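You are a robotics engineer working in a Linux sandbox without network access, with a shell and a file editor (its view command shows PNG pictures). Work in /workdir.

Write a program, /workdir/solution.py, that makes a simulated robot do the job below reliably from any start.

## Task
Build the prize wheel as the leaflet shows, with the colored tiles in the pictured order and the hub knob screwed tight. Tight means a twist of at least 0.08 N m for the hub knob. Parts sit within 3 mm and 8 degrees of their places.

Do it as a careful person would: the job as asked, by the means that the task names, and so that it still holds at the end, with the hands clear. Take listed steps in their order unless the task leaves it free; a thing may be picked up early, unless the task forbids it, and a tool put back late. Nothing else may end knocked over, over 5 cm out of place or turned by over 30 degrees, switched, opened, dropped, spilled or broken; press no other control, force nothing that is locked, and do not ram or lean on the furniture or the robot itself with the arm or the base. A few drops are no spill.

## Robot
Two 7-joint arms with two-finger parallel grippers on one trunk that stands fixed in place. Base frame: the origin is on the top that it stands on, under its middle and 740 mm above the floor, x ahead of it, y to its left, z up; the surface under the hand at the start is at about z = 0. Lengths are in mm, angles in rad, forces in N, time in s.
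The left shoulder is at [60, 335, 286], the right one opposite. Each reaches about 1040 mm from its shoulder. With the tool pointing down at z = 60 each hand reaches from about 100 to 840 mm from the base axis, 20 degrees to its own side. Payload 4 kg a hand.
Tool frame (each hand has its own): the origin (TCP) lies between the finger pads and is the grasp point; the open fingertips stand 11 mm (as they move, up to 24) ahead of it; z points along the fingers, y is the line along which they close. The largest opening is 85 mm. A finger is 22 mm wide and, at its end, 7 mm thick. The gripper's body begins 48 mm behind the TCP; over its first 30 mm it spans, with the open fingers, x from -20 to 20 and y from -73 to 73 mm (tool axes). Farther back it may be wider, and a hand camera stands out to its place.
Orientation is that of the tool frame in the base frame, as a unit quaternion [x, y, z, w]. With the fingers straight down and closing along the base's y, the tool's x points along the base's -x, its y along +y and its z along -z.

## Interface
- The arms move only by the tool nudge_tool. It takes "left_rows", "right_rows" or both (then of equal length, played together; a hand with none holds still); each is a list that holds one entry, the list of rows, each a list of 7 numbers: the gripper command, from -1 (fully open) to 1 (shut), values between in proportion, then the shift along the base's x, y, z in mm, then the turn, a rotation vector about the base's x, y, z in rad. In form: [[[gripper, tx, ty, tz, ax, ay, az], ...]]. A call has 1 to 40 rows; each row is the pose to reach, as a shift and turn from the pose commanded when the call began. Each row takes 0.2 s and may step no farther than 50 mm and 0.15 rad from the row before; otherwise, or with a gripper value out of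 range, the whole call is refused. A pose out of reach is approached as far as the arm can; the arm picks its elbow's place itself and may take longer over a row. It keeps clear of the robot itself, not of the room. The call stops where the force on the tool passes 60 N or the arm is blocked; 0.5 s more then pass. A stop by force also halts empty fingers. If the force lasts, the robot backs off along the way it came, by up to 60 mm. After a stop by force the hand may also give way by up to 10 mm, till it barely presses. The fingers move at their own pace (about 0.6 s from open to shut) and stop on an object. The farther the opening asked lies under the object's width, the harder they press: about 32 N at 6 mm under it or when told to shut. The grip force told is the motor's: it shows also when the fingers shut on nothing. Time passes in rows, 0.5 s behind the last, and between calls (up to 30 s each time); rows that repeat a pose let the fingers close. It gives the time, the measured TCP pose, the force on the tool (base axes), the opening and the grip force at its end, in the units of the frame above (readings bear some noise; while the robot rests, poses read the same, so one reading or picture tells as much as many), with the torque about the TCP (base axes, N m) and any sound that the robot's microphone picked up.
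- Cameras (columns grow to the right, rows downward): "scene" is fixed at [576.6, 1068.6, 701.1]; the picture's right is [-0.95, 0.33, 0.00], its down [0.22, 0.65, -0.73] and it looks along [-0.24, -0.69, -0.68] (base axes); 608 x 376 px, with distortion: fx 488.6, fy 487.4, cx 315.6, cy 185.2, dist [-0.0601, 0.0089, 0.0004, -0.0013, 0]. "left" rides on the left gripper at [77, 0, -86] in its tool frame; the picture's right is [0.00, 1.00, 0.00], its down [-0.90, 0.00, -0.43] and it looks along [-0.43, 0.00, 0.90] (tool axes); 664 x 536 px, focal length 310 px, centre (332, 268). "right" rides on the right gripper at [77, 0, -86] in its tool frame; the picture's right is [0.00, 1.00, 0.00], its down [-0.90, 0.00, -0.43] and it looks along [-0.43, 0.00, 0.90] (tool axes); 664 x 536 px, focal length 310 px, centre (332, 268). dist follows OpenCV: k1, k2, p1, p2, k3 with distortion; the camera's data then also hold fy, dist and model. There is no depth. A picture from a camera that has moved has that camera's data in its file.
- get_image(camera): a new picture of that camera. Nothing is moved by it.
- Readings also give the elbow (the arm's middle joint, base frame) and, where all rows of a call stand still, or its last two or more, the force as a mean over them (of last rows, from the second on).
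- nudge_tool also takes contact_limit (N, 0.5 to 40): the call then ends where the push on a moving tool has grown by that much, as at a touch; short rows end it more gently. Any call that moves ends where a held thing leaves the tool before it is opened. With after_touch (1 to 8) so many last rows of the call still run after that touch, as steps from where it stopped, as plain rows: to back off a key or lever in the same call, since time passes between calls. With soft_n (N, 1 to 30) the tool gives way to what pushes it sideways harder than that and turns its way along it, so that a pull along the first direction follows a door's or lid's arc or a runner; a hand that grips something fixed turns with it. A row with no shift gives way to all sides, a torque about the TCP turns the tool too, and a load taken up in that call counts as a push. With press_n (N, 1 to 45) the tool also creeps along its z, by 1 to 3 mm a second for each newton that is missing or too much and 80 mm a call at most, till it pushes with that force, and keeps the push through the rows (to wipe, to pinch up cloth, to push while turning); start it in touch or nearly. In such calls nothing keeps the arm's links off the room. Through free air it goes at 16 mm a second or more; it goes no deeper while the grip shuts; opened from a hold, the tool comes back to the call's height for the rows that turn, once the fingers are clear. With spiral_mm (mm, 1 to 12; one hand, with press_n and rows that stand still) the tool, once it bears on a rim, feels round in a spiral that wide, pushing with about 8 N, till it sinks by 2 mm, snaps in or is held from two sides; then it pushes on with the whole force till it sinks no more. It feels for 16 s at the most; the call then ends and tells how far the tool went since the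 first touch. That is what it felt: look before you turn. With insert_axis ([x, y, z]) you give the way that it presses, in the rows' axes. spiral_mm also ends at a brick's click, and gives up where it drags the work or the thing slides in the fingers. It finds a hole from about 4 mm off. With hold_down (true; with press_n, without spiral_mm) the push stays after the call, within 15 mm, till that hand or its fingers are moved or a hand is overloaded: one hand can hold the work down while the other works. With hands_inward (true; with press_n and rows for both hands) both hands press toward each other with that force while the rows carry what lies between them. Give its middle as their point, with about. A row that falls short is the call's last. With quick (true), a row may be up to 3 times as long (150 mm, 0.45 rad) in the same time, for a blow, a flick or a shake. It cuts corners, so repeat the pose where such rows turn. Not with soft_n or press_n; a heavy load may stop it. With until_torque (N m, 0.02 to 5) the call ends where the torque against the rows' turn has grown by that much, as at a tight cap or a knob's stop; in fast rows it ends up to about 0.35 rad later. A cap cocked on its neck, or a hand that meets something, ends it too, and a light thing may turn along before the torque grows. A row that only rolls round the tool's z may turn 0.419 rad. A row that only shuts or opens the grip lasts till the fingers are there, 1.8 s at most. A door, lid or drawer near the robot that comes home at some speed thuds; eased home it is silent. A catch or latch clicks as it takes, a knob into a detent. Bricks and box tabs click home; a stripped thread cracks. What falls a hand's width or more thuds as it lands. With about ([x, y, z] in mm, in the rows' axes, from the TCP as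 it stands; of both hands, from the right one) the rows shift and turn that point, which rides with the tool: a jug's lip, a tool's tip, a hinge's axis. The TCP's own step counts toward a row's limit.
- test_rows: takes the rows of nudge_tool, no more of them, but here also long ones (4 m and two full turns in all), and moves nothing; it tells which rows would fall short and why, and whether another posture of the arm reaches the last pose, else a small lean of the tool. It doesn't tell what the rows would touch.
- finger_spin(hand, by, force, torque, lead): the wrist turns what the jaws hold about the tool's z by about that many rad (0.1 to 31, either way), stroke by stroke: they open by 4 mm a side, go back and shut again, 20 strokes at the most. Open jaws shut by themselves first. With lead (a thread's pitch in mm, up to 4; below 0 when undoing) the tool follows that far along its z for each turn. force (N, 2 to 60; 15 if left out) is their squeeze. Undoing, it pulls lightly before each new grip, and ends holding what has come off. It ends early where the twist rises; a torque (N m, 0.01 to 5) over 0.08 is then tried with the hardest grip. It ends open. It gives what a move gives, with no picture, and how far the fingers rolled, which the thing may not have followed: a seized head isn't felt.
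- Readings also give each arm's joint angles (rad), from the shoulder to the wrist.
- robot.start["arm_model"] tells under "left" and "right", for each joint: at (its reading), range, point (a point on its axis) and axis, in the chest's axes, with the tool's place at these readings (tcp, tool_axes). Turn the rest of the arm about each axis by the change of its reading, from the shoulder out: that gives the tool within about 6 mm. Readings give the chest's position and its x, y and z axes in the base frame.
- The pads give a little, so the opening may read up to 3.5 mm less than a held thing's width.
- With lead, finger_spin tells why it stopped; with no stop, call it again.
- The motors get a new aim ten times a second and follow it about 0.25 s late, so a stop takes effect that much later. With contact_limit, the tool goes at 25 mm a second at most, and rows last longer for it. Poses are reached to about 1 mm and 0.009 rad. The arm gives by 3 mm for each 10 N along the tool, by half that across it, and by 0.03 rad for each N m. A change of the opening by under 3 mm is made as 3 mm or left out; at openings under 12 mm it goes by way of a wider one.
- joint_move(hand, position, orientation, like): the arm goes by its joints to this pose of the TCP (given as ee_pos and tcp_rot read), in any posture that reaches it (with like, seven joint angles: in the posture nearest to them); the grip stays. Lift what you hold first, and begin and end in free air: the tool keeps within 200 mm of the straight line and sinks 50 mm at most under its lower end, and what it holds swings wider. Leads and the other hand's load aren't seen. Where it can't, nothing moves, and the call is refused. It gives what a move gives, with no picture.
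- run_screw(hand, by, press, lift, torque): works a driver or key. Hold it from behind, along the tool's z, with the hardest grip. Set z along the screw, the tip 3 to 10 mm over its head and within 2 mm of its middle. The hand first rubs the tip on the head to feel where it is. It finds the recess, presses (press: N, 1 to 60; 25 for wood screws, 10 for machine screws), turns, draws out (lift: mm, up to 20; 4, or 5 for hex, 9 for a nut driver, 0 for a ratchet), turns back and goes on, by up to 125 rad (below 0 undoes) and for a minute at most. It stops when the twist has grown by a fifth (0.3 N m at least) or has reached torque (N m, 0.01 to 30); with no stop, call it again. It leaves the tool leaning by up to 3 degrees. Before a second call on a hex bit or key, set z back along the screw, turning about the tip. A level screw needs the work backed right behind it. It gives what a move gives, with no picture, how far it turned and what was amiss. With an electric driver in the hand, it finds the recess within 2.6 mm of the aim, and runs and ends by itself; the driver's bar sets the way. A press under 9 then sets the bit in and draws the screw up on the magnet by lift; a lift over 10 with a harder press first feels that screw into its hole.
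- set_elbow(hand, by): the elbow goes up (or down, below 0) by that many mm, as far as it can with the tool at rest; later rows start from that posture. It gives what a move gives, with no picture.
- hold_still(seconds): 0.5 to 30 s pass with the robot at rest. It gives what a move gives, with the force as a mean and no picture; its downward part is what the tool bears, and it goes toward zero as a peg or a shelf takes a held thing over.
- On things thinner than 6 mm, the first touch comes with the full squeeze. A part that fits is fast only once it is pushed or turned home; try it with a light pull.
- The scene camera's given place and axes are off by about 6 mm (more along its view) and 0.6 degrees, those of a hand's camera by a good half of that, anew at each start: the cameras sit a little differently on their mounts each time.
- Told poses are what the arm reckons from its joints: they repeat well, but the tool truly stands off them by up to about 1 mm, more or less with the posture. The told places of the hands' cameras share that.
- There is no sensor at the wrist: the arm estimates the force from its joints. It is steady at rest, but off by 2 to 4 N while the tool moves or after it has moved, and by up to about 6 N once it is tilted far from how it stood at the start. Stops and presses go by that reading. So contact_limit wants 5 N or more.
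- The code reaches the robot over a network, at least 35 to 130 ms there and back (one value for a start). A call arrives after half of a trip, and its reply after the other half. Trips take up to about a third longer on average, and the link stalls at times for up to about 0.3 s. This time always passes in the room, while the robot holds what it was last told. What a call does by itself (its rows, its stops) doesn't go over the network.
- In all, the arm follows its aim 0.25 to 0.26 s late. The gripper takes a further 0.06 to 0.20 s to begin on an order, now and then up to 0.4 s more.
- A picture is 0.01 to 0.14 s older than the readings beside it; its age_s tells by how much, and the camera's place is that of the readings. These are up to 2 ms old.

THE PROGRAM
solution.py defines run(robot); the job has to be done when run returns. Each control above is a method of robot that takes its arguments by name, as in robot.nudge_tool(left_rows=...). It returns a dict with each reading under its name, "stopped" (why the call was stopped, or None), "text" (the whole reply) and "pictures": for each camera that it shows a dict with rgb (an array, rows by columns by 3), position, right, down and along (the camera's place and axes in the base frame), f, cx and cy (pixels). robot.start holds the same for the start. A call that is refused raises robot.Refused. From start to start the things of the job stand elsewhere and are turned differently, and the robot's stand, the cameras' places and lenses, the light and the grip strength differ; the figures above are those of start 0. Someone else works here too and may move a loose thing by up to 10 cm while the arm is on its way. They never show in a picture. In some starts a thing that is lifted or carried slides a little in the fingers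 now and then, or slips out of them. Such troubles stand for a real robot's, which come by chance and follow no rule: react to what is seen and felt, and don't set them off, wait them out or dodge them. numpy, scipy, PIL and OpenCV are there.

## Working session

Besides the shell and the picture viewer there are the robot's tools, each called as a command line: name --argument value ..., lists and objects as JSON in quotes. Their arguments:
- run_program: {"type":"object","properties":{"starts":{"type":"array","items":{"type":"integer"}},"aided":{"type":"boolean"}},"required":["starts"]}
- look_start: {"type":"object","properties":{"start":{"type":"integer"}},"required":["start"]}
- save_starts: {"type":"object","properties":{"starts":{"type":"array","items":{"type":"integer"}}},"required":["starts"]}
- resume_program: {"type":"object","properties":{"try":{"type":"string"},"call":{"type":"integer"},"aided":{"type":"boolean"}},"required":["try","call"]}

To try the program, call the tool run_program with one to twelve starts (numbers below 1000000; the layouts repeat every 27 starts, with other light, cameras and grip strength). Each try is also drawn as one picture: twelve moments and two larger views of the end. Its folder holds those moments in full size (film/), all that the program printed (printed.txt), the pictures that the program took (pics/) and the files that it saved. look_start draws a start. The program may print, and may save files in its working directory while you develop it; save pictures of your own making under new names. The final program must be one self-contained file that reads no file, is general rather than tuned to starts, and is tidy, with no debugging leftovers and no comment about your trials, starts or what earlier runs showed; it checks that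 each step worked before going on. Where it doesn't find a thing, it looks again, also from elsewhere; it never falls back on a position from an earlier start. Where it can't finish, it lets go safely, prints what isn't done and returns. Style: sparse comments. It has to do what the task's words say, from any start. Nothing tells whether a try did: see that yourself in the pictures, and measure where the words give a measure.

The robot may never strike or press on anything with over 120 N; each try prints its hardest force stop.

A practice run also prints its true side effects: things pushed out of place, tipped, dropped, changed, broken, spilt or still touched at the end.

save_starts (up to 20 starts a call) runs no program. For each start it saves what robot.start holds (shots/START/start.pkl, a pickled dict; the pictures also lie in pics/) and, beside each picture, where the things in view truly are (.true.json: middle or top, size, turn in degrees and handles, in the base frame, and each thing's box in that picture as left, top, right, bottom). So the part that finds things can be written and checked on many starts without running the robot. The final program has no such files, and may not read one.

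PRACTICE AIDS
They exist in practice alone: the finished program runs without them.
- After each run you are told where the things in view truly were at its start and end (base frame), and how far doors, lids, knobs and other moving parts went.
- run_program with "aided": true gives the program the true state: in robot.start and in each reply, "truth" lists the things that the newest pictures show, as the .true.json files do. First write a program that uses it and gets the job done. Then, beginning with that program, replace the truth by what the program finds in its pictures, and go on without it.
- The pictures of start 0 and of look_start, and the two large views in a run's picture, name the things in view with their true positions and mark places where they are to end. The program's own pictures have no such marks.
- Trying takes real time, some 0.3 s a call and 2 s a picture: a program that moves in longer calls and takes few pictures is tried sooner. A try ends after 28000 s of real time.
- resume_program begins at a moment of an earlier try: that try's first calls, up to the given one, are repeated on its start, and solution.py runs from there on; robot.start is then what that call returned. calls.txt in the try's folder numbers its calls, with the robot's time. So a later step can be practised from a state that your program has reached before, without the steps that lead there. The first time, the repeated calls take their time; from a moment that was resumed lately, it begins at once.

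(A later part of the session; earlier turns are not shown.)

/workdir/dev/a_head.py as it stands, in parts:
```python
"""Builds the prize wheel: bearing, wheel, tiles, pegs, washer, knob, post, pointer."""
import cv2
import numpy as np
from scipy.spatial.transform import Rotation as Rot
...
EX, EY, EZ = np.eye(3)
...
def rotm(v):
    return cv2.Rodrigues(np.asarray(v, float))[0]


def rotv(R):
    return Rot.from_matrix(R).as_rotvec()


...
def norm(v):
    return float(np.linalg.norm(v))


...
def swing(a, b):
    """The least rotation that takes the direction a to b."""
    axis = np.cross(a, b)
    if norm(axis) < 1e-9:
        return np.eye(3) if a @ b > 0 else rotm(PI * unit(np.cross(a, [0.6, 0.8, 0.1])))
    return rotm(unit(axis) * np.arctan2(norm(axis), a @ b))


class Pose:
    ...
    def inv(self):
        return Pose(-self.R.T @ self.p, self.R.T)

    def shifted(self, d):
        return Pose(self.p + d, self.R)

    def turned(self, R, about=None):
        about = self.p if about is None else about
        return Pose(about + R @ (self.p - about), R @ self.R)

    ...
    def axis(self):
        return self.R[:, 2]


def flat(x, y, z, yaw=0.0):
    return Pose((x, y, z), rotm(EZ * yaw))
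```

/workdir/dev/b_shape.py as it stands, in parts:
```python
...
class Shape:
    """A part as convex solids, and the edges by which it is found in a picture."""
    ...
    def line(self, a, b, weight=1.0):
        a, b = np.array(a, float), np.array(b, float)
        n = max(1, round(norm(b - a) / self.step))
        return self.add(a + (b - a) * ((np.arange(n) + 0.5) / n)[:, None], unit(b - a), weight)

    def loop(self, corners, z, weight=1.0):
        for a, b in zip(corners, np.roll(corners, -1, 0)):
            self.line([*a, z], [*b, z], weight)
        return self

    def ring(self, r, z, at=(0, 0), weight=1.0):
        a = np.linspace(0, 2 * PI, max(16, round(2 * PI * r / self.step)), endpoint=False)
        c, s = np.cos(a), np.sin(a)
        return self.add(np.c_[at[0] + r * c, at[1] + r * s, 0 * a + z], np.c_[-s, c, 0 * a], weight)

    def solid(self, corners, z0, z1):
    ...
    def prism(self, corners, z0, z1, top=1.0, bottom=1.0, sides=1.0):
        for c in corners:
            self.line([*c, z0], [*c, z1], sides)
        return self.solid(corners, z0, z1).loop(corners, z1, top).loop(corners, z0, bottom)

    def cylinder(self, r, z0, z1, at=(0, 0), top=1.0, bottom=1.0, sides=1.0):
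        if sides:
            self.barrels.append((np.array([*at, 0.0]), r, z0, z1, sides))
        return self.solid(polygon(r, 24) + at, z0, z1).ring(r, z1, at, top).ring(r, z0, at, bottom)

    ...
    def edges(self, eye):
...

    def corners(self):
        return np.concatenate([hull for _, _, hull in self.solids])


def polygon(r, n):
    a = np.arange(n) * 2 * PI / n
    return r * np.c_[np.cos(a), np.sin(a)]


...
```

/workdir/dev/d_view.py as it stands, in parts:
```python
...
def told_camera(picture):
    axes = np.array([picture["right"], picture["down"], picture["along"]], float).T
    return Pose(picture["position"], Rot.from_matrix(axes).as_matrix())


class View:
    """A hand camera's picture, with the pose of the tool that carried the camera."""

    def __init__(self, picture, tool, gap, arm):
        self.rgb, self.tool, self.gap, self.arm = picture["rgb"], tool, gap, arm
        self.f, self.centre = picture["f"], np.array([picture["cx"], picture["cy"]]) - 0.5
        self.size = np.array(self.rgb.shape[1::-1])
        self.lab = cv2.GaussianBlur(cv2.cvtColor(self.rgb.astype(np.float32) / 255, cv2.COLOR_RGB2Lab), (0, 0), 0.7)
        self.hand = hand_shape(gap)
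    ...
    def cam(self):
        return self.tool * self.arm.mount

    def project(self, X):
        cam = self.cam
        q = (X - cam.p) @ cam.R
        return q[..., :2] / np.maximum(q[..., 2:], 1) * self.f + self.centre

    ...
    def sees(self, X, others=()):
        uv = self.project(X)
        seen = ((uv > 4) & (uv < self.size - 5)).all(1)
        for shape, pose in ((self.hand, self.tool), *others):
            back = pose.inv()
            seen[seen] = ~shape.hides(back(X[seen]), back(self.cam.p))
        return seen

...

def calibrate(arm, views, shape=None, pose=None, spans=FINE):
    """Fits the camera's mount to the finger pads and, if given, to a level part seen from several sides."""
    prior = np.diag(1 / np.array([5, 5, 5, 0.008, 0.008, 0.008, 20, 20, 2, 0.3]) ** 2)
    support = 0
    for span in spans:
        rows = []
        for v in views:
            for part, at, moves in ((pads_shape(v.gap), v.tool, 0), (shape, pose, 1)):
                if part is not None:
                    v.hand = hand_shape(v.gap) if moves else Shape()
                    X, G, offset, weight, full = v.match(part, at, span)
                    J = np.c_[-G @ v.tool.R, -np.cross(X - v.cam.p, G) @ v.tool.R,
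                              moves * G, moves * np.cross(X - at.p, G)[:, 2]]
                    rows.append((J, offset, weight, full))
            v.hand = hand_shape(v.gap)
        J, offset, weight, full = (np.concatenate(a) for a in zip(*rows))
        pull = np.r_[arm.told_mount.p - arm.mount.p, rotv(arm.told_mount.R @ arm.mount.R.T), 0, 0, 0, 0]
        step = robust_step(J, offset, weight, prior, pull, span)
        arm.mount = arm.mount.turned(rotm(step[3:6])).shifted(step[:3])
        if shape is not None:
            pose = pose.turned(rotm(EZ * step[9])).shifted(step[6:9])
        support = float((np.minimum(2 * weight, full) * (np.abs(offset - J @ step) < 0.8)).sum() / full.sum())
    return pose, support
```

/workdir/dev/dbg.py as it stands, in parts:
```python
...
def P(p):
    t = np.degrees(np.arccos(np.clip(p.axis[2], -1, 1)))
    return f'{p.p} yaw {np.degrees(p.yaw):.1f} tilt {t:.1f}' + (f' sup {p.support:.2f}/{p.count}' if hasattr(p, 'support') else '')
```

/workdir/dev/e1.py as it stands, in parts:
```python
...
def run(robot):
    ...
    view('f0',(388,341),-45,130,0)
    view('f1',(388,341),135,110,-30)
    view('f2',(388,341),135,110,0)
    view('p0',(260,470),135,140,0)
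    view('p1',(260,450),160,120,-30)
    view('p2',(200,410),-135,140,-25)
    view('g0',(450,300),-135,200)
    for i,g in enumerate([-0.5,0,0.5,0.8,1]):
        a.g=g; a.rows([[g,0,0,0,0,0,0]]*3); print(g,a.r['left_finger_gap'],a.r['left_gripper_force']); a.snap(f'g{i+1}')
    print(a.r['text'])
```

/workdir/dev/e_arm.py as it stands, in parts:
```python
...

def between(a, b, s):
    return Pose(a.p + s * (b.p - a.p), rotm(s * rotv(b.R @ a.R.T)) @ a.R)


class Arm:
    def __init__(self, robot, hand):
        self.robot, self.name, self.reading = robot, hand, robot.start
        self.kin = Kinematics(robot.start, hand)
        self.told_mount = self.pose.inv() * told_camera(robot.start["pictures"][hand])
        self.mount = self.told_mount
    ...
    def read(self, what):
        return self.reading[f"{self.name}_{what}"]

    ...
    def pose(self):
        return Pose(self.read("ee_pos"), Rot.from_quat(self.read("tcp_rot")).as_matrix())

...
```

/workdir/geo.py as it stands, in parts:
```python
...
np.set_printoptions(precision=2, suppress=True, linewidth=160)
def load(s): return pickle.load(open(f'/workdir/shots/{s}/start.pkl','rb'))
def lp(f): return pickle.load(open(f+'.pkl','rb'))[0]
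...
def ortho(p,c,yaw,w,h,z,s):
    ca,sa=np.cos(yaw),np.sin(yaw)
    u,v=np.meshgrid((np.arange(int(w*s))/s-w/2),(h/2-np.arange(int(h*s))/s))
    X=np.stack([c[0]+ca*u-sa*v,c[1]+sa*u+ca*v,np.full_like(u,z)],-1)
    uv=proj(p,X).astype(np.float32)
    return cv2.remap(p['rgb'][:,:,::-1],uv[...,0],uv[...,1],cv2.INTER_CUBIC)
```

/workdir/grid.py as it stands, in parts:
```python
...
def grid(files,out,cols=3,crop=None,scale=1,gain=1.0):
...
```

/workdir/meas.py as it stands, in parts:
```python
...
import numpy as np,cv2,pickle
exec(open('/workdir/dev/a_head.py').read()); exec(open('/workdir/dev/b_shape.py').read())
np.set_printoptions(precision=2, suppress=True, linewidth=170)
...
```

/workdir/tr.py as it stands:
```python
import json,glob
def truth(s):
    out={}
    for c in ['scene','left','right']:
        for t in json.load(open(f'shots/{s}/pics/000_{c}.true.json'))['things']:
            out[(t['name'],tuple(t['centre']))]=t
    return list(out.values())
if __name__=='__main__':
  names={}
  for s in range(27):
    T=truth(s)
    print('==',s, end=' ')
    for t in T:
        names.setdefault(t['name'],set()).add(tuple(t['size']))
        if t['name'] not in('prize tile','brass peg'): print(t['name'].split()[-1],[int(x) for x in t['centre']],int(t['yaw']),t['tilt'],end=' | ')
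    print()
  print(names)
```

```bash
cd /workdir && python3 -c "
from tr import *
for a in [(0,27),(4,31,58),(8,35),(11,38),(18,45)]:
  for s in a:
    T=truth(s)
    print(s,[(t['name'].split()[-1],[int(x) for x in t['centre']],int(t['yaw']),t['tilt']) for t in T if t['name'] not in('prize tile','brass peg')])
import pickle
for s in (0,27,1,9,4,31):
    d=pickle.load(open(f'shots/{s}/start.pkl','rb')); print(s,d['left_ee_pos'],d['right_ee_pos'],d['left_tcp_rot'],d['pictures']['scene']['position'],d['pictures']['scene']['along'], d['chest position'], d['arm_model']['left']['point'][0])
print([k for k in d['pictures']['scene']],[k for k in d['pictures']['left']])
"
```

```text
0 [('foot', [359, 322, 36], -147, 0), ('bearing', [427, 662, 19], -135, 0), ('wheel', [587, 496, 16], -135, 0), ('washer', [391, 627, 17], -135, 0)]
27 [('foot', [359, 322, 36], -147, 0), ('bearing', [426, 663, 19], -135, 0), ('wheel', [587, 496, 16], -135, 0), ('washer', [391, 627, 17], -135, 0), ('post', [231, 441, 44], -135, 0), ('pointer', [175, 393, 22], -140, 0)]
4 [('foot', [371, 322, 36], -118, 0), ('bearing', [444, 683, 12], -132, 0), ('wheel', [576, 515, 16], -143, 0), ('washer', [400, 616, 20], 175, 90)]
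31 [('foot', [371, 322, 36], -118, 0), ('bearing', [444, 683, 12], -132, 0), ('wheel', [576, 515, 16], -143, 0), ('washer', [400, 616, 20], 175, 90)]
58 [('foot', [371, 322, 36], -118, 0), ('bearing', [444, 683, 12], -132, 0), ('wheel', [576, 515, 16], -143, 0), ('washer', [400, 616, 20], 175, 90)]
8 [('foot', [373, 328, 36], -120, 0), ('bearing', [436, 681, 12], -138, 0), ('wheel', [592, 508, 16], -124, 0), ('washer', [391, 627, 17], -135, 0)]
35 [('foot', [373, 328, 36], -120, 0), ('bearing', [436, 681, 12], -138, 0), ('wheel', [592, 508, 16], -124, 0), ('washer', [391, 627, 17], -135, 0), ('post', [231, 440, 44], -135, 0)]
11 [('foot', [370, 350, 36], -135, 0), ('bearing', [437, 675, 15], -111, 21), ('wheel', [588, 472, 16], -133, 0), ('washer', [393, 628, 17], -139, 0), ('post', [231, 440, 44], -135, 0)]
38 [('foot', [370, 350, 36], -135, 0), ('bearing', [437, 675, 15], -111, 21), ('wheel', [588, 472, 16], -133, 0), ('washer', [393, 628, 17], -139, 0)]
18 [('foot', [376, 334, 36], -135, 0), ('bearing', [434, 675, 15], -138, 24), ('wheel', [602, 504, 16], -132, 0), ('washer', [391, 627, 17], -135, 0)]
45 [('foot', [376, 334, 36], -135, 0), ('bearing', [434, 675, 15], -138, 24), ('wheel', [602, 504, 16], -132, 0), ('washer', [391, 627, 17], -135, 0)]
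0 [382.6, 497.1, 324.4] [371.9, 58.4, 258.1] [0.0, 1.0, 0.0, 0.0] [ 576.6 1068.6  701.1] [-0.2376 -0.6897 -0.684 ] [-0.1, -0.2, 285.9] [60.0, 330.0, -128.3]
27 [423.2, 441.1, 317.2] [376.0, 11.4, 298.6] [0.0, 1.0, -0.001, 0.001] [ 131.5  661.  1031.6] [ 0.1897 -0.2256 -0.9556] [-0.2, -0.1, 285.7] [60.0, 330.0, -128.3]
1 [538.2, -74.6, 298.0] [432.8, -615.2, 248.2] [0.0, 1.0, 0.001, 0.0] [ 311.5  -26.9 1028. ] [ 0.1534 -0.2175 -0.9639] [0.0, 0.1, 285.7] [60.0, 330.0, -128.3]
9 [376.1, -5.0, 250.0] [407.1, -615.1, 314.7] [-0.001, 1.0, 0.0, 0.0] [ 656.1 -165.7 1069.7] [-0.1461 -0.0552 -0.9877] [0.0, 0.1, 285.7] [60.0, 330.0, -128.3]
4 [357.7, 489.4, 335.7] [374.2, 39.6, 344.6] [0.0, 1.0, -0.001, 0.0] [ 438.1 1123.9  723. ] [-0.0954 -0.7272 -0.6797] [-0.0, 0.0, 285.8] [60.0, 330.0, -128.3]
31 [407.8, 466.6, 355.0] [369.0, 74.1, 263.1] [0.0, 1.0, 0.001, 0.001] [ 765.  1014.3  687.5] [-0.4726 -0.5811 -0.6626] [0.0, -0.1, 285.8] [60.0, 330.0, -128.3]
['position', 'right', 'down', 'along', 'f', 'cx', 'cy', 'fy', 'dist', 'model', 'age_s', 'rgb'] ['position', 'right', 'down', 'along', 'f', 'cx', 'cy', 'age_s', 'rgb']
```

```bash
cd /workdir && cat > t1.py <<'E'
import json,cv2,numpy as np
from geo import *
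def L(f):
    p=json.load(open(f+'.json')); p={k:(np.array(v) if isinstance(v,list) else v) for k,v in p.items()}; p['rgb']=cv2.imread(f+'.png')[:,:,::-1].copy(); return p
ims=[]
for f,c,z,w,h in (('runs/005_start0/pics/017_left',(399.5,576.5),8,320,160),('runs/005_start0/pics/033_left',(399.5,576.5),8,320,160),('runs/005_start0/pics/031_left',(231,440),16,320,160)):
    p=L(f); im=ortho(p,c,np.pi/4,w,h,z,4).copy()
    for u in range(-160,161,20):
        cv2.line(im,(int((u+w/2)*4),0),(int((u+w/2)*4),10),(0,0,255)); cv2.putText(im,str(u),(int((u+w/2)*4)-10,24),0,0.4,(0,0,255))
    for v in range(-80,81,20):
        cv2.line(im,(0,int((h/2-v)*4)),(10,int((h/2-v)*4)),(0,0,255)); cv2.putText(im,str(v),(12,int((h/2-v)*4)+4),0,0.4,(0,0,255))
    ims.append(im)
cv2.imwrite('v/a.png',cv2.resize(np.vstack(ims),None,fx=0.75,fy=0.75,interpolation=cv2.INTER_AREA))
E
python3 t1.py
```

```text
(no output)
```

View /workdir/v/a.png

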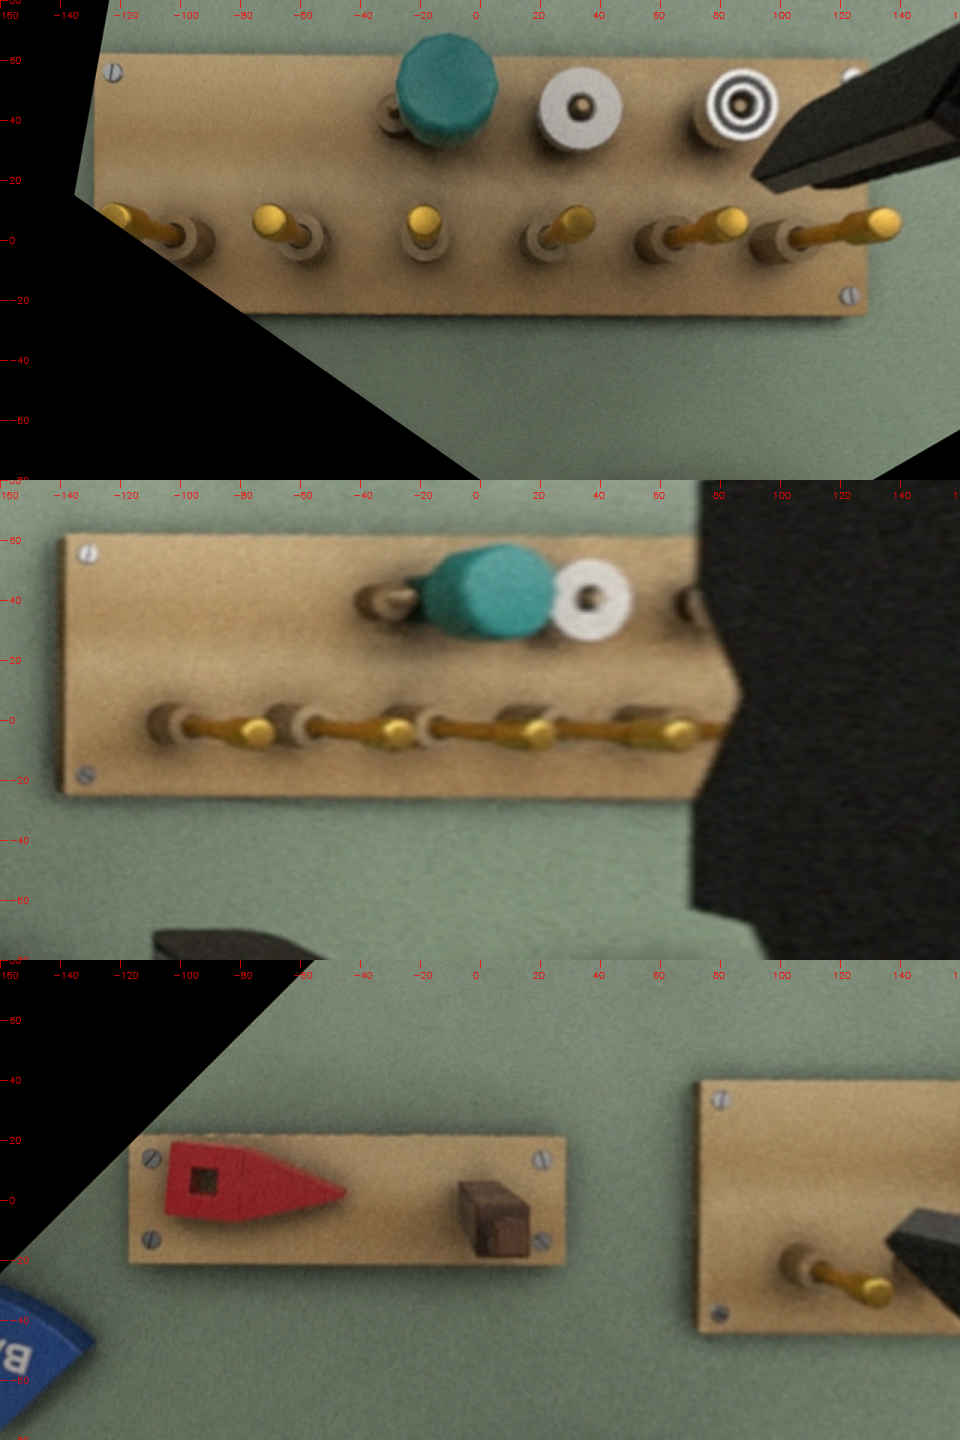

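```bash
cd /workdir && cat > t1.py <<'E'
from off import *
import glob
M=[]
for f in glob.glob('shots/*/start.pkl'):
    s=pickle.load(open(f,'rb'))
    for h in ('left','right'):
        t=Pose(s[h+'_ee_pos'],Rot.from_quat(s[h+'_tcp_rot']).as_matrix()).inv()*told_camera(s['pictures'][h])
        M.append([*t.p,*t.R[:,2]*1000,s['pictures'][h]['f'],s['pictures'][h]['cx'],s['pictures'][h]['cy'], 'dist' in s['pictures'][h]])
M=np.array(M); print(M.mean(0),M.std(0),M.min(0),M.max(0),sep='\n')
print([ (lambda p:(p['rgb'].shape,round(p['f']),p.get('model'),p.get('dist')))(pickle.load(open(f'shots/{s}/start.pkl','rb'))['pictures']['scene']) for s in range(0,27,3)])
E
python3 t1.py; cat runs/007_start0/printed.txt | cut -c1-330 | tail -32
```

```text
[  76.89    0.09  -85.67 -430.28    0.06  902.7   310.    332.    268.      0.  ]
[0.43 0.41 0.46 0.73 0.8  0.35 0.   0.   0.   0.  ]
[  75.3    -0.85  -86.1  -431.59   -1.96  902.07  310.    332.    268.      0.  ]
[  77.67    0.95  -82.5  -428.19    1.86  903.69  310.    332.    268.      0.  ]
[((376, 608, 3), 489, 'radial', array([-0.06,  0.01,  0.  , -0.  ,  0.  ])), ((376, 608, 3), 489, 'radial', array([-0.06,  0.01,  0.  , -0.  ,  0.  ])), ((376, 608, 3), 489, 'radial', array([-0.06,  0.01,  0.  , -0.  ,  0.  ])), ((376, 608, 3), 363, 'radial', array([-0.06,  0.01,  0.  , -0.  ,  0.  ])), ((376, 608, 3), 489, 'radial', array([-0.06,  0.01,  0.  , -0.  ,  0.  ])), ((376, 608, 3), 422, 'radial', array([-0.06,  0.01,  0.  , -0.  ,  0.  ])), ((376, 608, 3), 489, 'radial', array([-0.06,  0.01,  0.  , -0.  ,  0.  ])), ((376, 608, 3), 486, 'radial', array([-0.06,  0.01,  0.  , -0.  ,  0.  ])), ((376, 608, 3), 483, 'radial', array([-0.06,  0.01,  0.  , -0.  ,  0.  ]))]
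[586.71 495.73  -0.22] yaw -135.0 tilt 0.3 sup 0.92/815
foot [387.32 341.02  -1.05] yaw -147.3 tilt 0.0 sup 0.81/476 [-0.72  0.2  -0.42] [-0.76 -2.    0.33]
foot [387.21 340.83  -1.16] yaw -147.2 tilt 0.0 sup 0.82/443 [-0.88 -0.22  0.1 ] [ 1.73 -2.07  1.12]
bearing [425.98 662.57  20.  ] yaw 0.0 tilt 2.3 sup 0.80/235
bearing [426.64 662.3   19.78] yaw 0.0 tilt 1.5 sup 0.68/266
[425.97 662.94  18.28] yaw 0.0 tilt 2.5 sup 0.72/479
[-0.07 -0.14 20.34]
    [38.4] {'contact_limit': 8} n=2 miss [-0.47 -0.14 -0.36] F [0.7, -1.5, 2.5] gap 36.4 []
gap 22.1 31.8 [ 0.03 -0.14  0.04]
held [ 0.07 -0.22 21.42] yaw 45.2 tilt 177.3
held [-0.16 -0.03 21.82] yaw 45.2 tilt 178.1 22.1
foot [387.1  340.49  -0.94] yaw -147.3 tilt 0.0 sup 0.81/306 [387.3  340.92  -1.01] yaw -147.3 tilt 0.0 sup 0.81/919
held [-0.24 -0.06 21.78] yaw 45.2 tilt 177.9 22.1
    [54.8] {'contact_limit': 8} n=3 miss [ 0.7   0.49 48.09] F [2.4, -0.4, 0.0] gap 22.1 ["stopped in row 2 (left hand): the force on the tool changed by as much as was asked; the commanded pose now lies on the row's line, as far along as the tool got"]
[ 0.66  0.47 62.59]
    [56.6] {'press_n': 15} n=5 miss [ 0.  -0.3 -1.4] F [-0.5, -0.7, 12.9] gap 22.1 []
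[ 0.73  0.2  61.19]
bearing TRUTH [('foot', [359.0, 322.0, 36.0], -147.0, 0), ('bearing', [388.0, 341.0, 61.0], -135.0, 0)]
[586.19 496.28  -0.63] yaw -135.0 tilt 0.0 sup 0.90/744
gap 34.1 31.8 [-0.19  0.12  0.1 ]
held [ 0.16 -0.02 36.33] yaw 90.1 tilt 179.9
[-1.0, 0.0, -3.8]
[586.17 496.17  84.4 ] yaw -135.0 tilt 0.2 sup 0.84/512
held [ 1.01  0.01 36.03] yaw 90.1 tilt 179.8 34.1
[386.95 342.09  80.26] yaw -147.1 tilt 0.2 sup 0.83/512
held [ 1.01  0.02 36.08] yaw 90.1 tilt 179.7 34.1
    [87.0] {'contact_limit': 8} n=3 miss [-0.13  0.47 53.52] F [0.1, -1.3, 2.4] gap 34.1 ["stopped in row 2 (left hand): the force on the tool changed by as much as was asked; the commanded pose now lies on the row's line, as far along as the tool got"]
[-0.35  0.56 64.52]
    [88.8] {'press_n': 15} n=5 miss [0.1 0.1 0. ] F [-1.9, -1.1, 12.3] gap 34.1 []
[-0.25  0.66 64.52]
wheel TRUTH [('foot', [359.0, 322.0, 36.0], -147.0, 0), ('bearing', [388.0, 341.0, 61.0], -135.0, 1), ('wheel', [387.0, 341.0, 80.0], -147.0, 1)]
[386.62 340.71  35.3 ] yaw -148.6 tilt 3.2 sup 0.23/757
```

```bash
cd /workdir && cp -r dev dev_old && python3 - <<'E'
import re
s=open('dev/b_shape.py').read()
s=s.replace('''    def corners(self):
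        return np.concatenate([hull for _, _, hull in self.solids])
''','''    @cached_property
    def cloud(self):
        return np.concatenate([self.points[::2], *(hull for _, _, hull in self.solids)])

    @cached_property
    def radius(self):
        return float(np.linalg.norm(self.cloud, axis=1).max())

    def distance(self, points):
        """About how far the nearest of the points is from the solids; below 0 inside them."""
        return min((points @ normals.T - offsets).max(1).min() for normals, offsets, _ in self.solids)
''')
s+='''

def clearance(shape, pose, others, most=12.0):
    """The room between a shape and the table or the other shapes."""
    points = pose(shape.cloud)
    room = min(most, points[:, 2].min())
    for other, at in others:
        near = points[np.linalg.norm(points - at.p, axis=1) < other.radius + 3 * most]
        if len(near):
            room = min(room, other.distance(at.inv()(near)), shape.distance((pose.inv() * at)(other.cloud)))
    return float(room)
'''
open('dev/b_shape.py','w').write(s)
s=open('dev/a_head.py').read()
s=s.replace('import cv2\n','from functools import cached_property, lru_cache\nfrom itertools import product\n\nimport cv2\n')
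s=s.replace('''def flat(''','''def between(a, b, s):
    return Pose(a.p + s * (b.p - a.p), rotm(s * rotv(b.R @ a.R.T)) @ a.R)


def angle(a, b):
    return norm(rotv(a.R @ b.R.T))


def flat(''')
s=s.replace('''        return self.R[:, 2]
''','''        return self.R[:, 2]

    @property
    def tilt(self):
        return float(np.arccos(np.clip(self.R[2, 2], -1, 1)))

    def levelled(self):
        return self.turned(swing(self.axis, EZ))
''')
s=s.replace('''    def turned(self''','''    def raised(self, height):
        return self.shifted(EZ * height)

    def turned(self''')
open('dev/a_head.py','w').write(s)
E
cat > dev/c_parts.py <<'E'

# ---------------------------------------------------------------- the kit

# The leaflet's view from above, counter-clockwise from the pointer.
TILE_ORDER = ("pink", "blue", "yellow", "purple", "green", "orange")

FOOT_TOP, ARM_TOP, SHOULDER, AXLE_TOP, POST_HOLE = 14.0, 18.0, 57.5, 73.0, 126.0
POCKET_FLOOR, RIM_TOP, SOCKET_TOP, HUB_TOP, SOCKET_CIRCLE, TILE_CIRCLE = 5.0, 10.0, 17.0, 32.0, 92.5, 59.5
PEG_SLOTS = [(x, 0) for x in range(-100, 101, 40)]
STUDS = [(80, 42), (30, 42), (-30, 42)]


def foot_shape():
    s = Shape(2.5).cylinder(74.8, 0, FOOT_TOP, bottom=0.3, sides=0)
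    s.prism(box(70, 143.8, -17.9, 17.9), 0, ARM_TOP, bottom=0.3)
    s.step = 1.2
    s.loop(box(-4.4, 4.4, -4.4, 4.4) + (POST_HOLE, 0), ARM_TOP)
    s.cylinder(3.9, FOOT_TOP, SHOULDER, top=0, bottom=0, sides=0.5)
    return s.cylinder(3, SHOULDER, AXLE_TOP, bottom=0, top=0.5)


def wheel_shape():
    s = Shape(3).solid(polygon(100, 24), 0, POCKET_FLOOR).ring(100, RIM_TOP).ring(84.7, RIM_TOP, weight=0.5)
    s.step = 1.4
    s.cylinder(17, POCKET_FLOOR, HUB_TOP, bottom=0.3, sides=0.5).ring(4.25, HUB_TOP)
    for at in polygon(SOCKET_CIRCLE, 6):
        s.cylinder(6.75, RIM_TOP, SOCKET_TOP, at, bottom=0, sides=0).ring(3.2, SOCKET_TOP, at)
    return s


def tile_shape():
    a = np.radians(np.linspace(-28.7, 28.7, 9))
    outline = np.r_[[(35.1, -17.8)], 83.8 * np.c_[np.cos(a), np.sin(a)], [(35.1, 17.8)]]
    return Shape(1.5).prism(outline - (TILE_CIRCLE, 0), -6.5, 6.5, sides=0)


def post_shape():
    s = Shape(1.2).prism(box(-6.8, 6.8, -6.8, 6.8), -28, 28)
    tenon = box(-4, 4, -4, 4)
    return s.prism(tenon, 28, 39.4, bottom=0).prism(tenon, -39.4, -28, top=0)


def pointer_shape():
    s = Shape(1).prism([(-46, -0.6), (-12, -11.8), (11.8, -11.8), (11.8, 11.8), (-12, 11.8), (-46, 0.6)], -5.9, 5.9)
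    return s.loop(box(-4.35, 4.35, -4.35, 4.35), 5.9).loop(box(-4.35, 4.35, -4.35, 4.35), -5.9)


def annulus(outer, half, *faces):
    s = Shape(0.9).cylinder(outer, -half, half)
    for r in faces:
        s.ring(r, half).ring(r, -half)
    return s


def long_rack_shape():
    s = Shape(3).prism(box(-138, 130, -24.5, 62), 0, 8, bottom=0.3, sides=0)
    s.step = 1.2
    for at in PEG_SLOTS:
        s.cylinder(7.5, 8, 20, at, bottom=0, sides=0)
    for at in STUDS:
        s.solid(polygon(6, 8) + at, 8, 15).solid(polygon(2.7, 8) + at, 15, 25)
    return s


FOOT, WHEEL, TILE, POST, POINTER = foot_shape(), wheel_shape(), tile_shape(), post_shape(), pointer_shape()
BEARING = annulus(10.9, 3.5, 9.3, 6.0, 4.2)
WASHER = annulus(13.0, 2.0, 4.4)
PEG = Shape(0.8).cylinder(2.95, -19, 11, top=0, bottom=0.5).cylinder(4.7, 11, 18.6, top=0.6)
KNOB = Shape(1).cylinder(8.9, -13, 2, top=0).cylinder(14.9, 2, 12).ring(3, -13)
LONG_RACK = long_rack_shape()
SHORT_RACK = Shape(2).prism(box(-117, 28, -21, 21), 0, 16, bottom=0.5)
ARM_BASE = Shape(10).cylinder(58, -290, 70)


def tip_reach(gap):
    """How far the fingertips stand ahead of the TCP."""
    return float(np.sqrt(57.15 ** 2 - (gap / 2 - 6) ** 2) - 32.85)


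def pads_shape(gap):
    s, tip = Shape(1), tip_reach(gap)
    for side in (-1, 1):
        inner, outer = side * gap / 2, side * (gap / 2 + 6.6)
        s.solid(box(-11, 11, *sorted((inner, outer))), tip - 37.3, tip)
        for x, y in ((11, inner), (11, outer), (-11, inner)):
            s.line((x, y, tip - 36), (x, y, tip - 6))
        s.line((-6, inner, tip), (6, inner, tip)).line((-10, inner, tip - 37.3), (10, inner, tip - 37.3))
        s.line((11, inner, tip - 37.3), (11, outer, tip - 37.3))
    return s


@lru_cache(None)
def hand_shape(gap, margin=0.0, camera=True):
    s, tip = Shape(2), tip_reach(gap)
    for side in (-1, 1):
        def span(a, b):
            return sorted((side * (gap / 2 + a), side * (gap / 2 + b)))
        s.prism(box(-11 - margin, 11 + margin, *span(-margin, 6.6 + margin)), tip - 38, tip - 3.5 + margin, 0, 0)
        s.prism(box(-8 - margin, 8 + margin, *span(-margin, 6.6 + margin)), tip - 3.5, tip + margin, 1, 0, 0)
        s.prism(box(-9, 9, *span(6, 14)), tip - 38, tip - 7, 0, 0)
        s.solid(box(-15, 15, *span(1, 22)), tip - 48, tip - 36)
        s.solid(box(-21, 21, *sorted((side * (gap / 2 - 3), side * min(gap / 2 + 42, 76)))), -90, tip - 44)
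    s.step = 10
    s.prism(box(-38, 38, -45, 45), -130, -58, 1, 0)
    if camera:
        s.prism(box(30, 102, -25, 25), -120, -70, 1, 0).prism(polygon(50, 8), -340, -130, 0, 0)
    return s
E
python3 - <<'E'
s=open('/workdir/dev/d_view.py').read()
a=s.index('class View:'); b=s.index('    def project(')
s=s[:a]+'''# Log(R/G), log(B/G) and log(G), each less that of the table.
COLOURS = {
    "table": (0, 0, 0), "wood": (0.28, -0.19, 0), "brown": (0.42, -0.08, -0.9), "black": (0.11, 0.17, -0.9),
    "white": (0.12, 0.15, 0.3), "pink": (0.66, 0.39, -0.3), "red": (1.0, 0.15, -0.9), "orange": (0.68, -0.5, -0.2),
    "yellow": (0.28, -0.75, 0), "green": (-0.34, -0.37, -0.2), "teal": (-0.75, 0.15, -0.1),
    "blue": (-0.24, 0.64, -0.6), "purple": (0.46, 0.73, -0.9)}
TOLD_MOUNT = Pose((77, 0, -85.7), np.array([(0, 1, 0), (-0.90272, 0, -0.43023), (-0.43023, 0, 0.90272)]).T)


class Camera:
    def __init__(self, mount):
        self.mount = mount
        self.table, self.table_share = np.zeros(3), 0.0

    def classify(self, rgb):
        """The index in COLOURS of each pixel; the green table serves as the colour reference."""
        log = np.log(cv2.GaussianBlur(rgb.astype(np.float32), (0, 0), 0.8) + 4)
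        tones = np.dstack([log[..., 0] - log[..., 1], log[..., 2] - log[..., 1], log[..., 1]])
        some = tones[::4, ::4].reshape(-1, 3)
        greens = some[(some[:, 0] + some[:, 1] < -0.08) & (some[:, 0] < 0.03) & (some[:, 2] > 4.1)]
        if len(greens):
            greens = greens[np.abs(greens - np.median(greens, 0))[:, :2].max(1) < 0.08]
        if len(greens) / len(some) > min(self.table_share, 0.15):
            self.table, self.table_share = np.median(greens, 0), len(greens) / len(some)
        weights = np.float32([1, 1, 0.15])
        known = np.float32(list(COLOURS.values())) * weights
        return (((tones - np.float32(self.table)) * weights) @ known.T - (known ** 2).sum(1) / 2).argmax(2)


class View:
    """A picture, with the pose of the tool that carried the camera; the scene camera has no fingers."""

    def __init__(self, picture, camera, tool, gap=None):
        self.rgb, self.camera, self.tool, self.gap = picture["rgb"], camera, tool, gap
        self.f, self.centre = picture["f"], np.array([picture["cx"], picture["cy"]]) - 0.5
        self.size = np.array(self.rgb.shape[1::-1])
        if "dist" in picture:
            before, after = (np.array([[self.f, 0, self.centre[0]], [0, fy, self.centre[1]], [0, 0, 1]])
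                             for fy in (picture["fy"], self.f))
            self.rgb = cv2.undistort(self.rgb, before, np.array(picture["dist"], float), None, after)
        self.lab = cv2.GaussianBlur(cv2.cvtColor(self.rgb.astype(np.float32) / 255, cv2.COLOR_RGB2Lab), (0, 0), 0.7)
        self.hand = Shape() if gap is None else hand_shape(round(max(gap, 0) * 2) / 2, 0.8, False)

    @property
    def cam(self):
        return self.tool * self.camera.mount

    @cached_property
    def labels(self):
        return self.camera.classify(self.rgb)

    @cached_property
    def unhidden(self):
        return 1 - self.silhouette(self.hand, self.tool, np.zeros(2), 1, self.size)

    def coloured(self, colours):
        return np.isin(self.labels, [list(COLOURS).index(c) for c in colours]).astype(np.uint8) & self.unhidden

    def silhouette(self, shape, pose, corner, scale, size):
        mask = np.zeros(tuple(size[::-1]), np.uint8)
        for _, _, hull in shape.solids:
            uv = np.clip((self.project(pose(hull)) - corner) * scale, -2e4, 2e4)
            cv2.fillConvexPoly(mask, cv2.convexHull(np.round(uv * 16).astype(np.int32)), 1, cv2.LINE_8, 4)
        return mask

'''+s[b:]
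s=s.replace('def calibrate(arm, views,','def calibrate(camera, views,').replace('arm.told_mount','TOLD_MOUNT').replace('arm.mount','camera.mount')
s=s.replace('''            for part, at, moves in ((pads_shape(v.gap), v.tool, 0), (shape, pose, 1)):
                if part is not None:
                    v.hand = hand_shape(v.gap) if moves else Shape()
''','''            hand = v.hand
            for part, at, moves in ((pads_shape(v.gap), v.tool, 0), (shape, pose, 1)):
                v.hand = hand if moves else Shape()
                if part is not None:
''').replace('''            v.hand = hand_shape(v.gap)
''','')
open('/workdir/dev/d_view.py','w').write(s)
E
cat > off.py <<'E'
import sys,glob,pickle,types
sys.path.insert(0,'/workdir')
import os
for _f in ['a_head','b_shape','c_parts','d_view','e_arm','f_find','g_job']:
    if os.path.exists(f'/workdir/dev/{_f}.py'): exec(compile(open(f'/workdir/dev/{_f}.py').read(),_f,'exec'))
from grid import *
np.set_printoptions(precision=2, suppress=True, linewidth=170)
def P(p):
    if p is None: return 'None'
    return f'{p.p} yaw {np.degrees(p.yaw):.1f} tilt {np.degrees(p.tilt):.1f}' + (f' sup {p.support:.2f}/{p.count}' if hasattr(p, 'support') else '') + (f' iou {p.overlap:.2f}' if hasattr(p,'overlap') else '')
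def RD(run): return sorted(glob.glob(f'/workdir/runs/{run}*'))[0]
def LV(run,n):
    d=pickle.load(open(f'{RD(run)}/v{n:03d}.pkl','rb'))
    cam=Camera(Pose(*d['mount']))
    if d.get('table') is not None: cam.table,cam.table_share=d['table']
    rgb=cv2.imdecode(d['png'],1)[:,:,::-1].copy() if 'png' in d else cv2.imread(sorted(glob.glob(f'{RD(run)}/pics/*_{d["name"]}.png'))[d['k']])[:,:,::-1].copy()
    v=View(dict(rgb=rgb,f=d['f'],cx=332,cy=268),cam,Pose(*d['tool']),d['gap']); v.d=d; v.n=n
    return v
def SV(s):
    st=pickle.load(open(f'/workdir/shots/{s}/start.pkl','rb')); out=[]
    for c in ('scene','left','right'):
        p=st['pictures'][c]
        v=View(p,Camera(Pose()),told_camera(p)) if c=='scene' else View(p,Camera(TOLD_MOUNT),told_camera(p)*TOLD_MOUNT.inv(),st[c+'_finger_gap'])
        v.n=f'{s}{c}'; out.append(v)
    return out
PAL=np.array([(150,190,150),(110,160,205),(30,50,100),(20,20,20),(255,255,255),(200,130,255),(0,0,220),(0,120,255),(0,240,240),(0,150,0),(180,180,0),(230,60,0),(160,0,130)],np.uint8)
def lab(v,s=0.5):
    im=PAL[v.labels]; im[v.unhidden==0]//=3
    im=cv2.resize(im,None,fx=s,fy=s,interpolation=cv2.INTER_NEAREST); cv2.putText(im,str(getattr(v,'n','')),(3,14),0,0.5,(255,0,255),1); return im
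def over(v,items=(),box=None,s=1.0,gain=1.25,others=()):
    box=box or (0,0,664,536); box=[int(max(b,0)) for b in box]
    im=v.rgb[box[1]:box[3],box[0]:box[2],::-1]
    im=cv2.resize(im,None,fx=s,fy=s,interpolation=cv2.INTER_CUBIC if s>=1 else cv2.INTER_AREA); im=(255*(im/255.)**(1/gain)).astype(np.uint8)
    for sh,po in items:
        X=po(sh.edges(po.inv()(v.cam.p))[0]); X=X[v.sees(X,others)]
        for q in (v.project(X)-box[:2]+.5)*s-.5: cv2.circle(im,(int(q[0]*16),int(q[1]*16)),10,(255,0,255),-1,cv2.LINE_AA,4)
    cv2.putText(im,str(getattr(v,'n','')),(3,14),0,0.5,(255,255,0),1)
    return im
def around(v,p,r):
    u=v.project(np.array(p,float)); return (u[0]-r,u[1]-r,u[0]+r,u[1]+r)
E
cat > t1.py <<'E'
from off import *
ims=[]
for s in (0,1,3,6,9,13,17,22,24,31):
    vs=SV(s); ims+= [lab(vs[0],0.62),lab(vs[1 if s not in (1,9) else 2],0.44)]
grid(ims,'v/a.png',cols=4)
E
python3 t1.py
```

```text
(no output)
```

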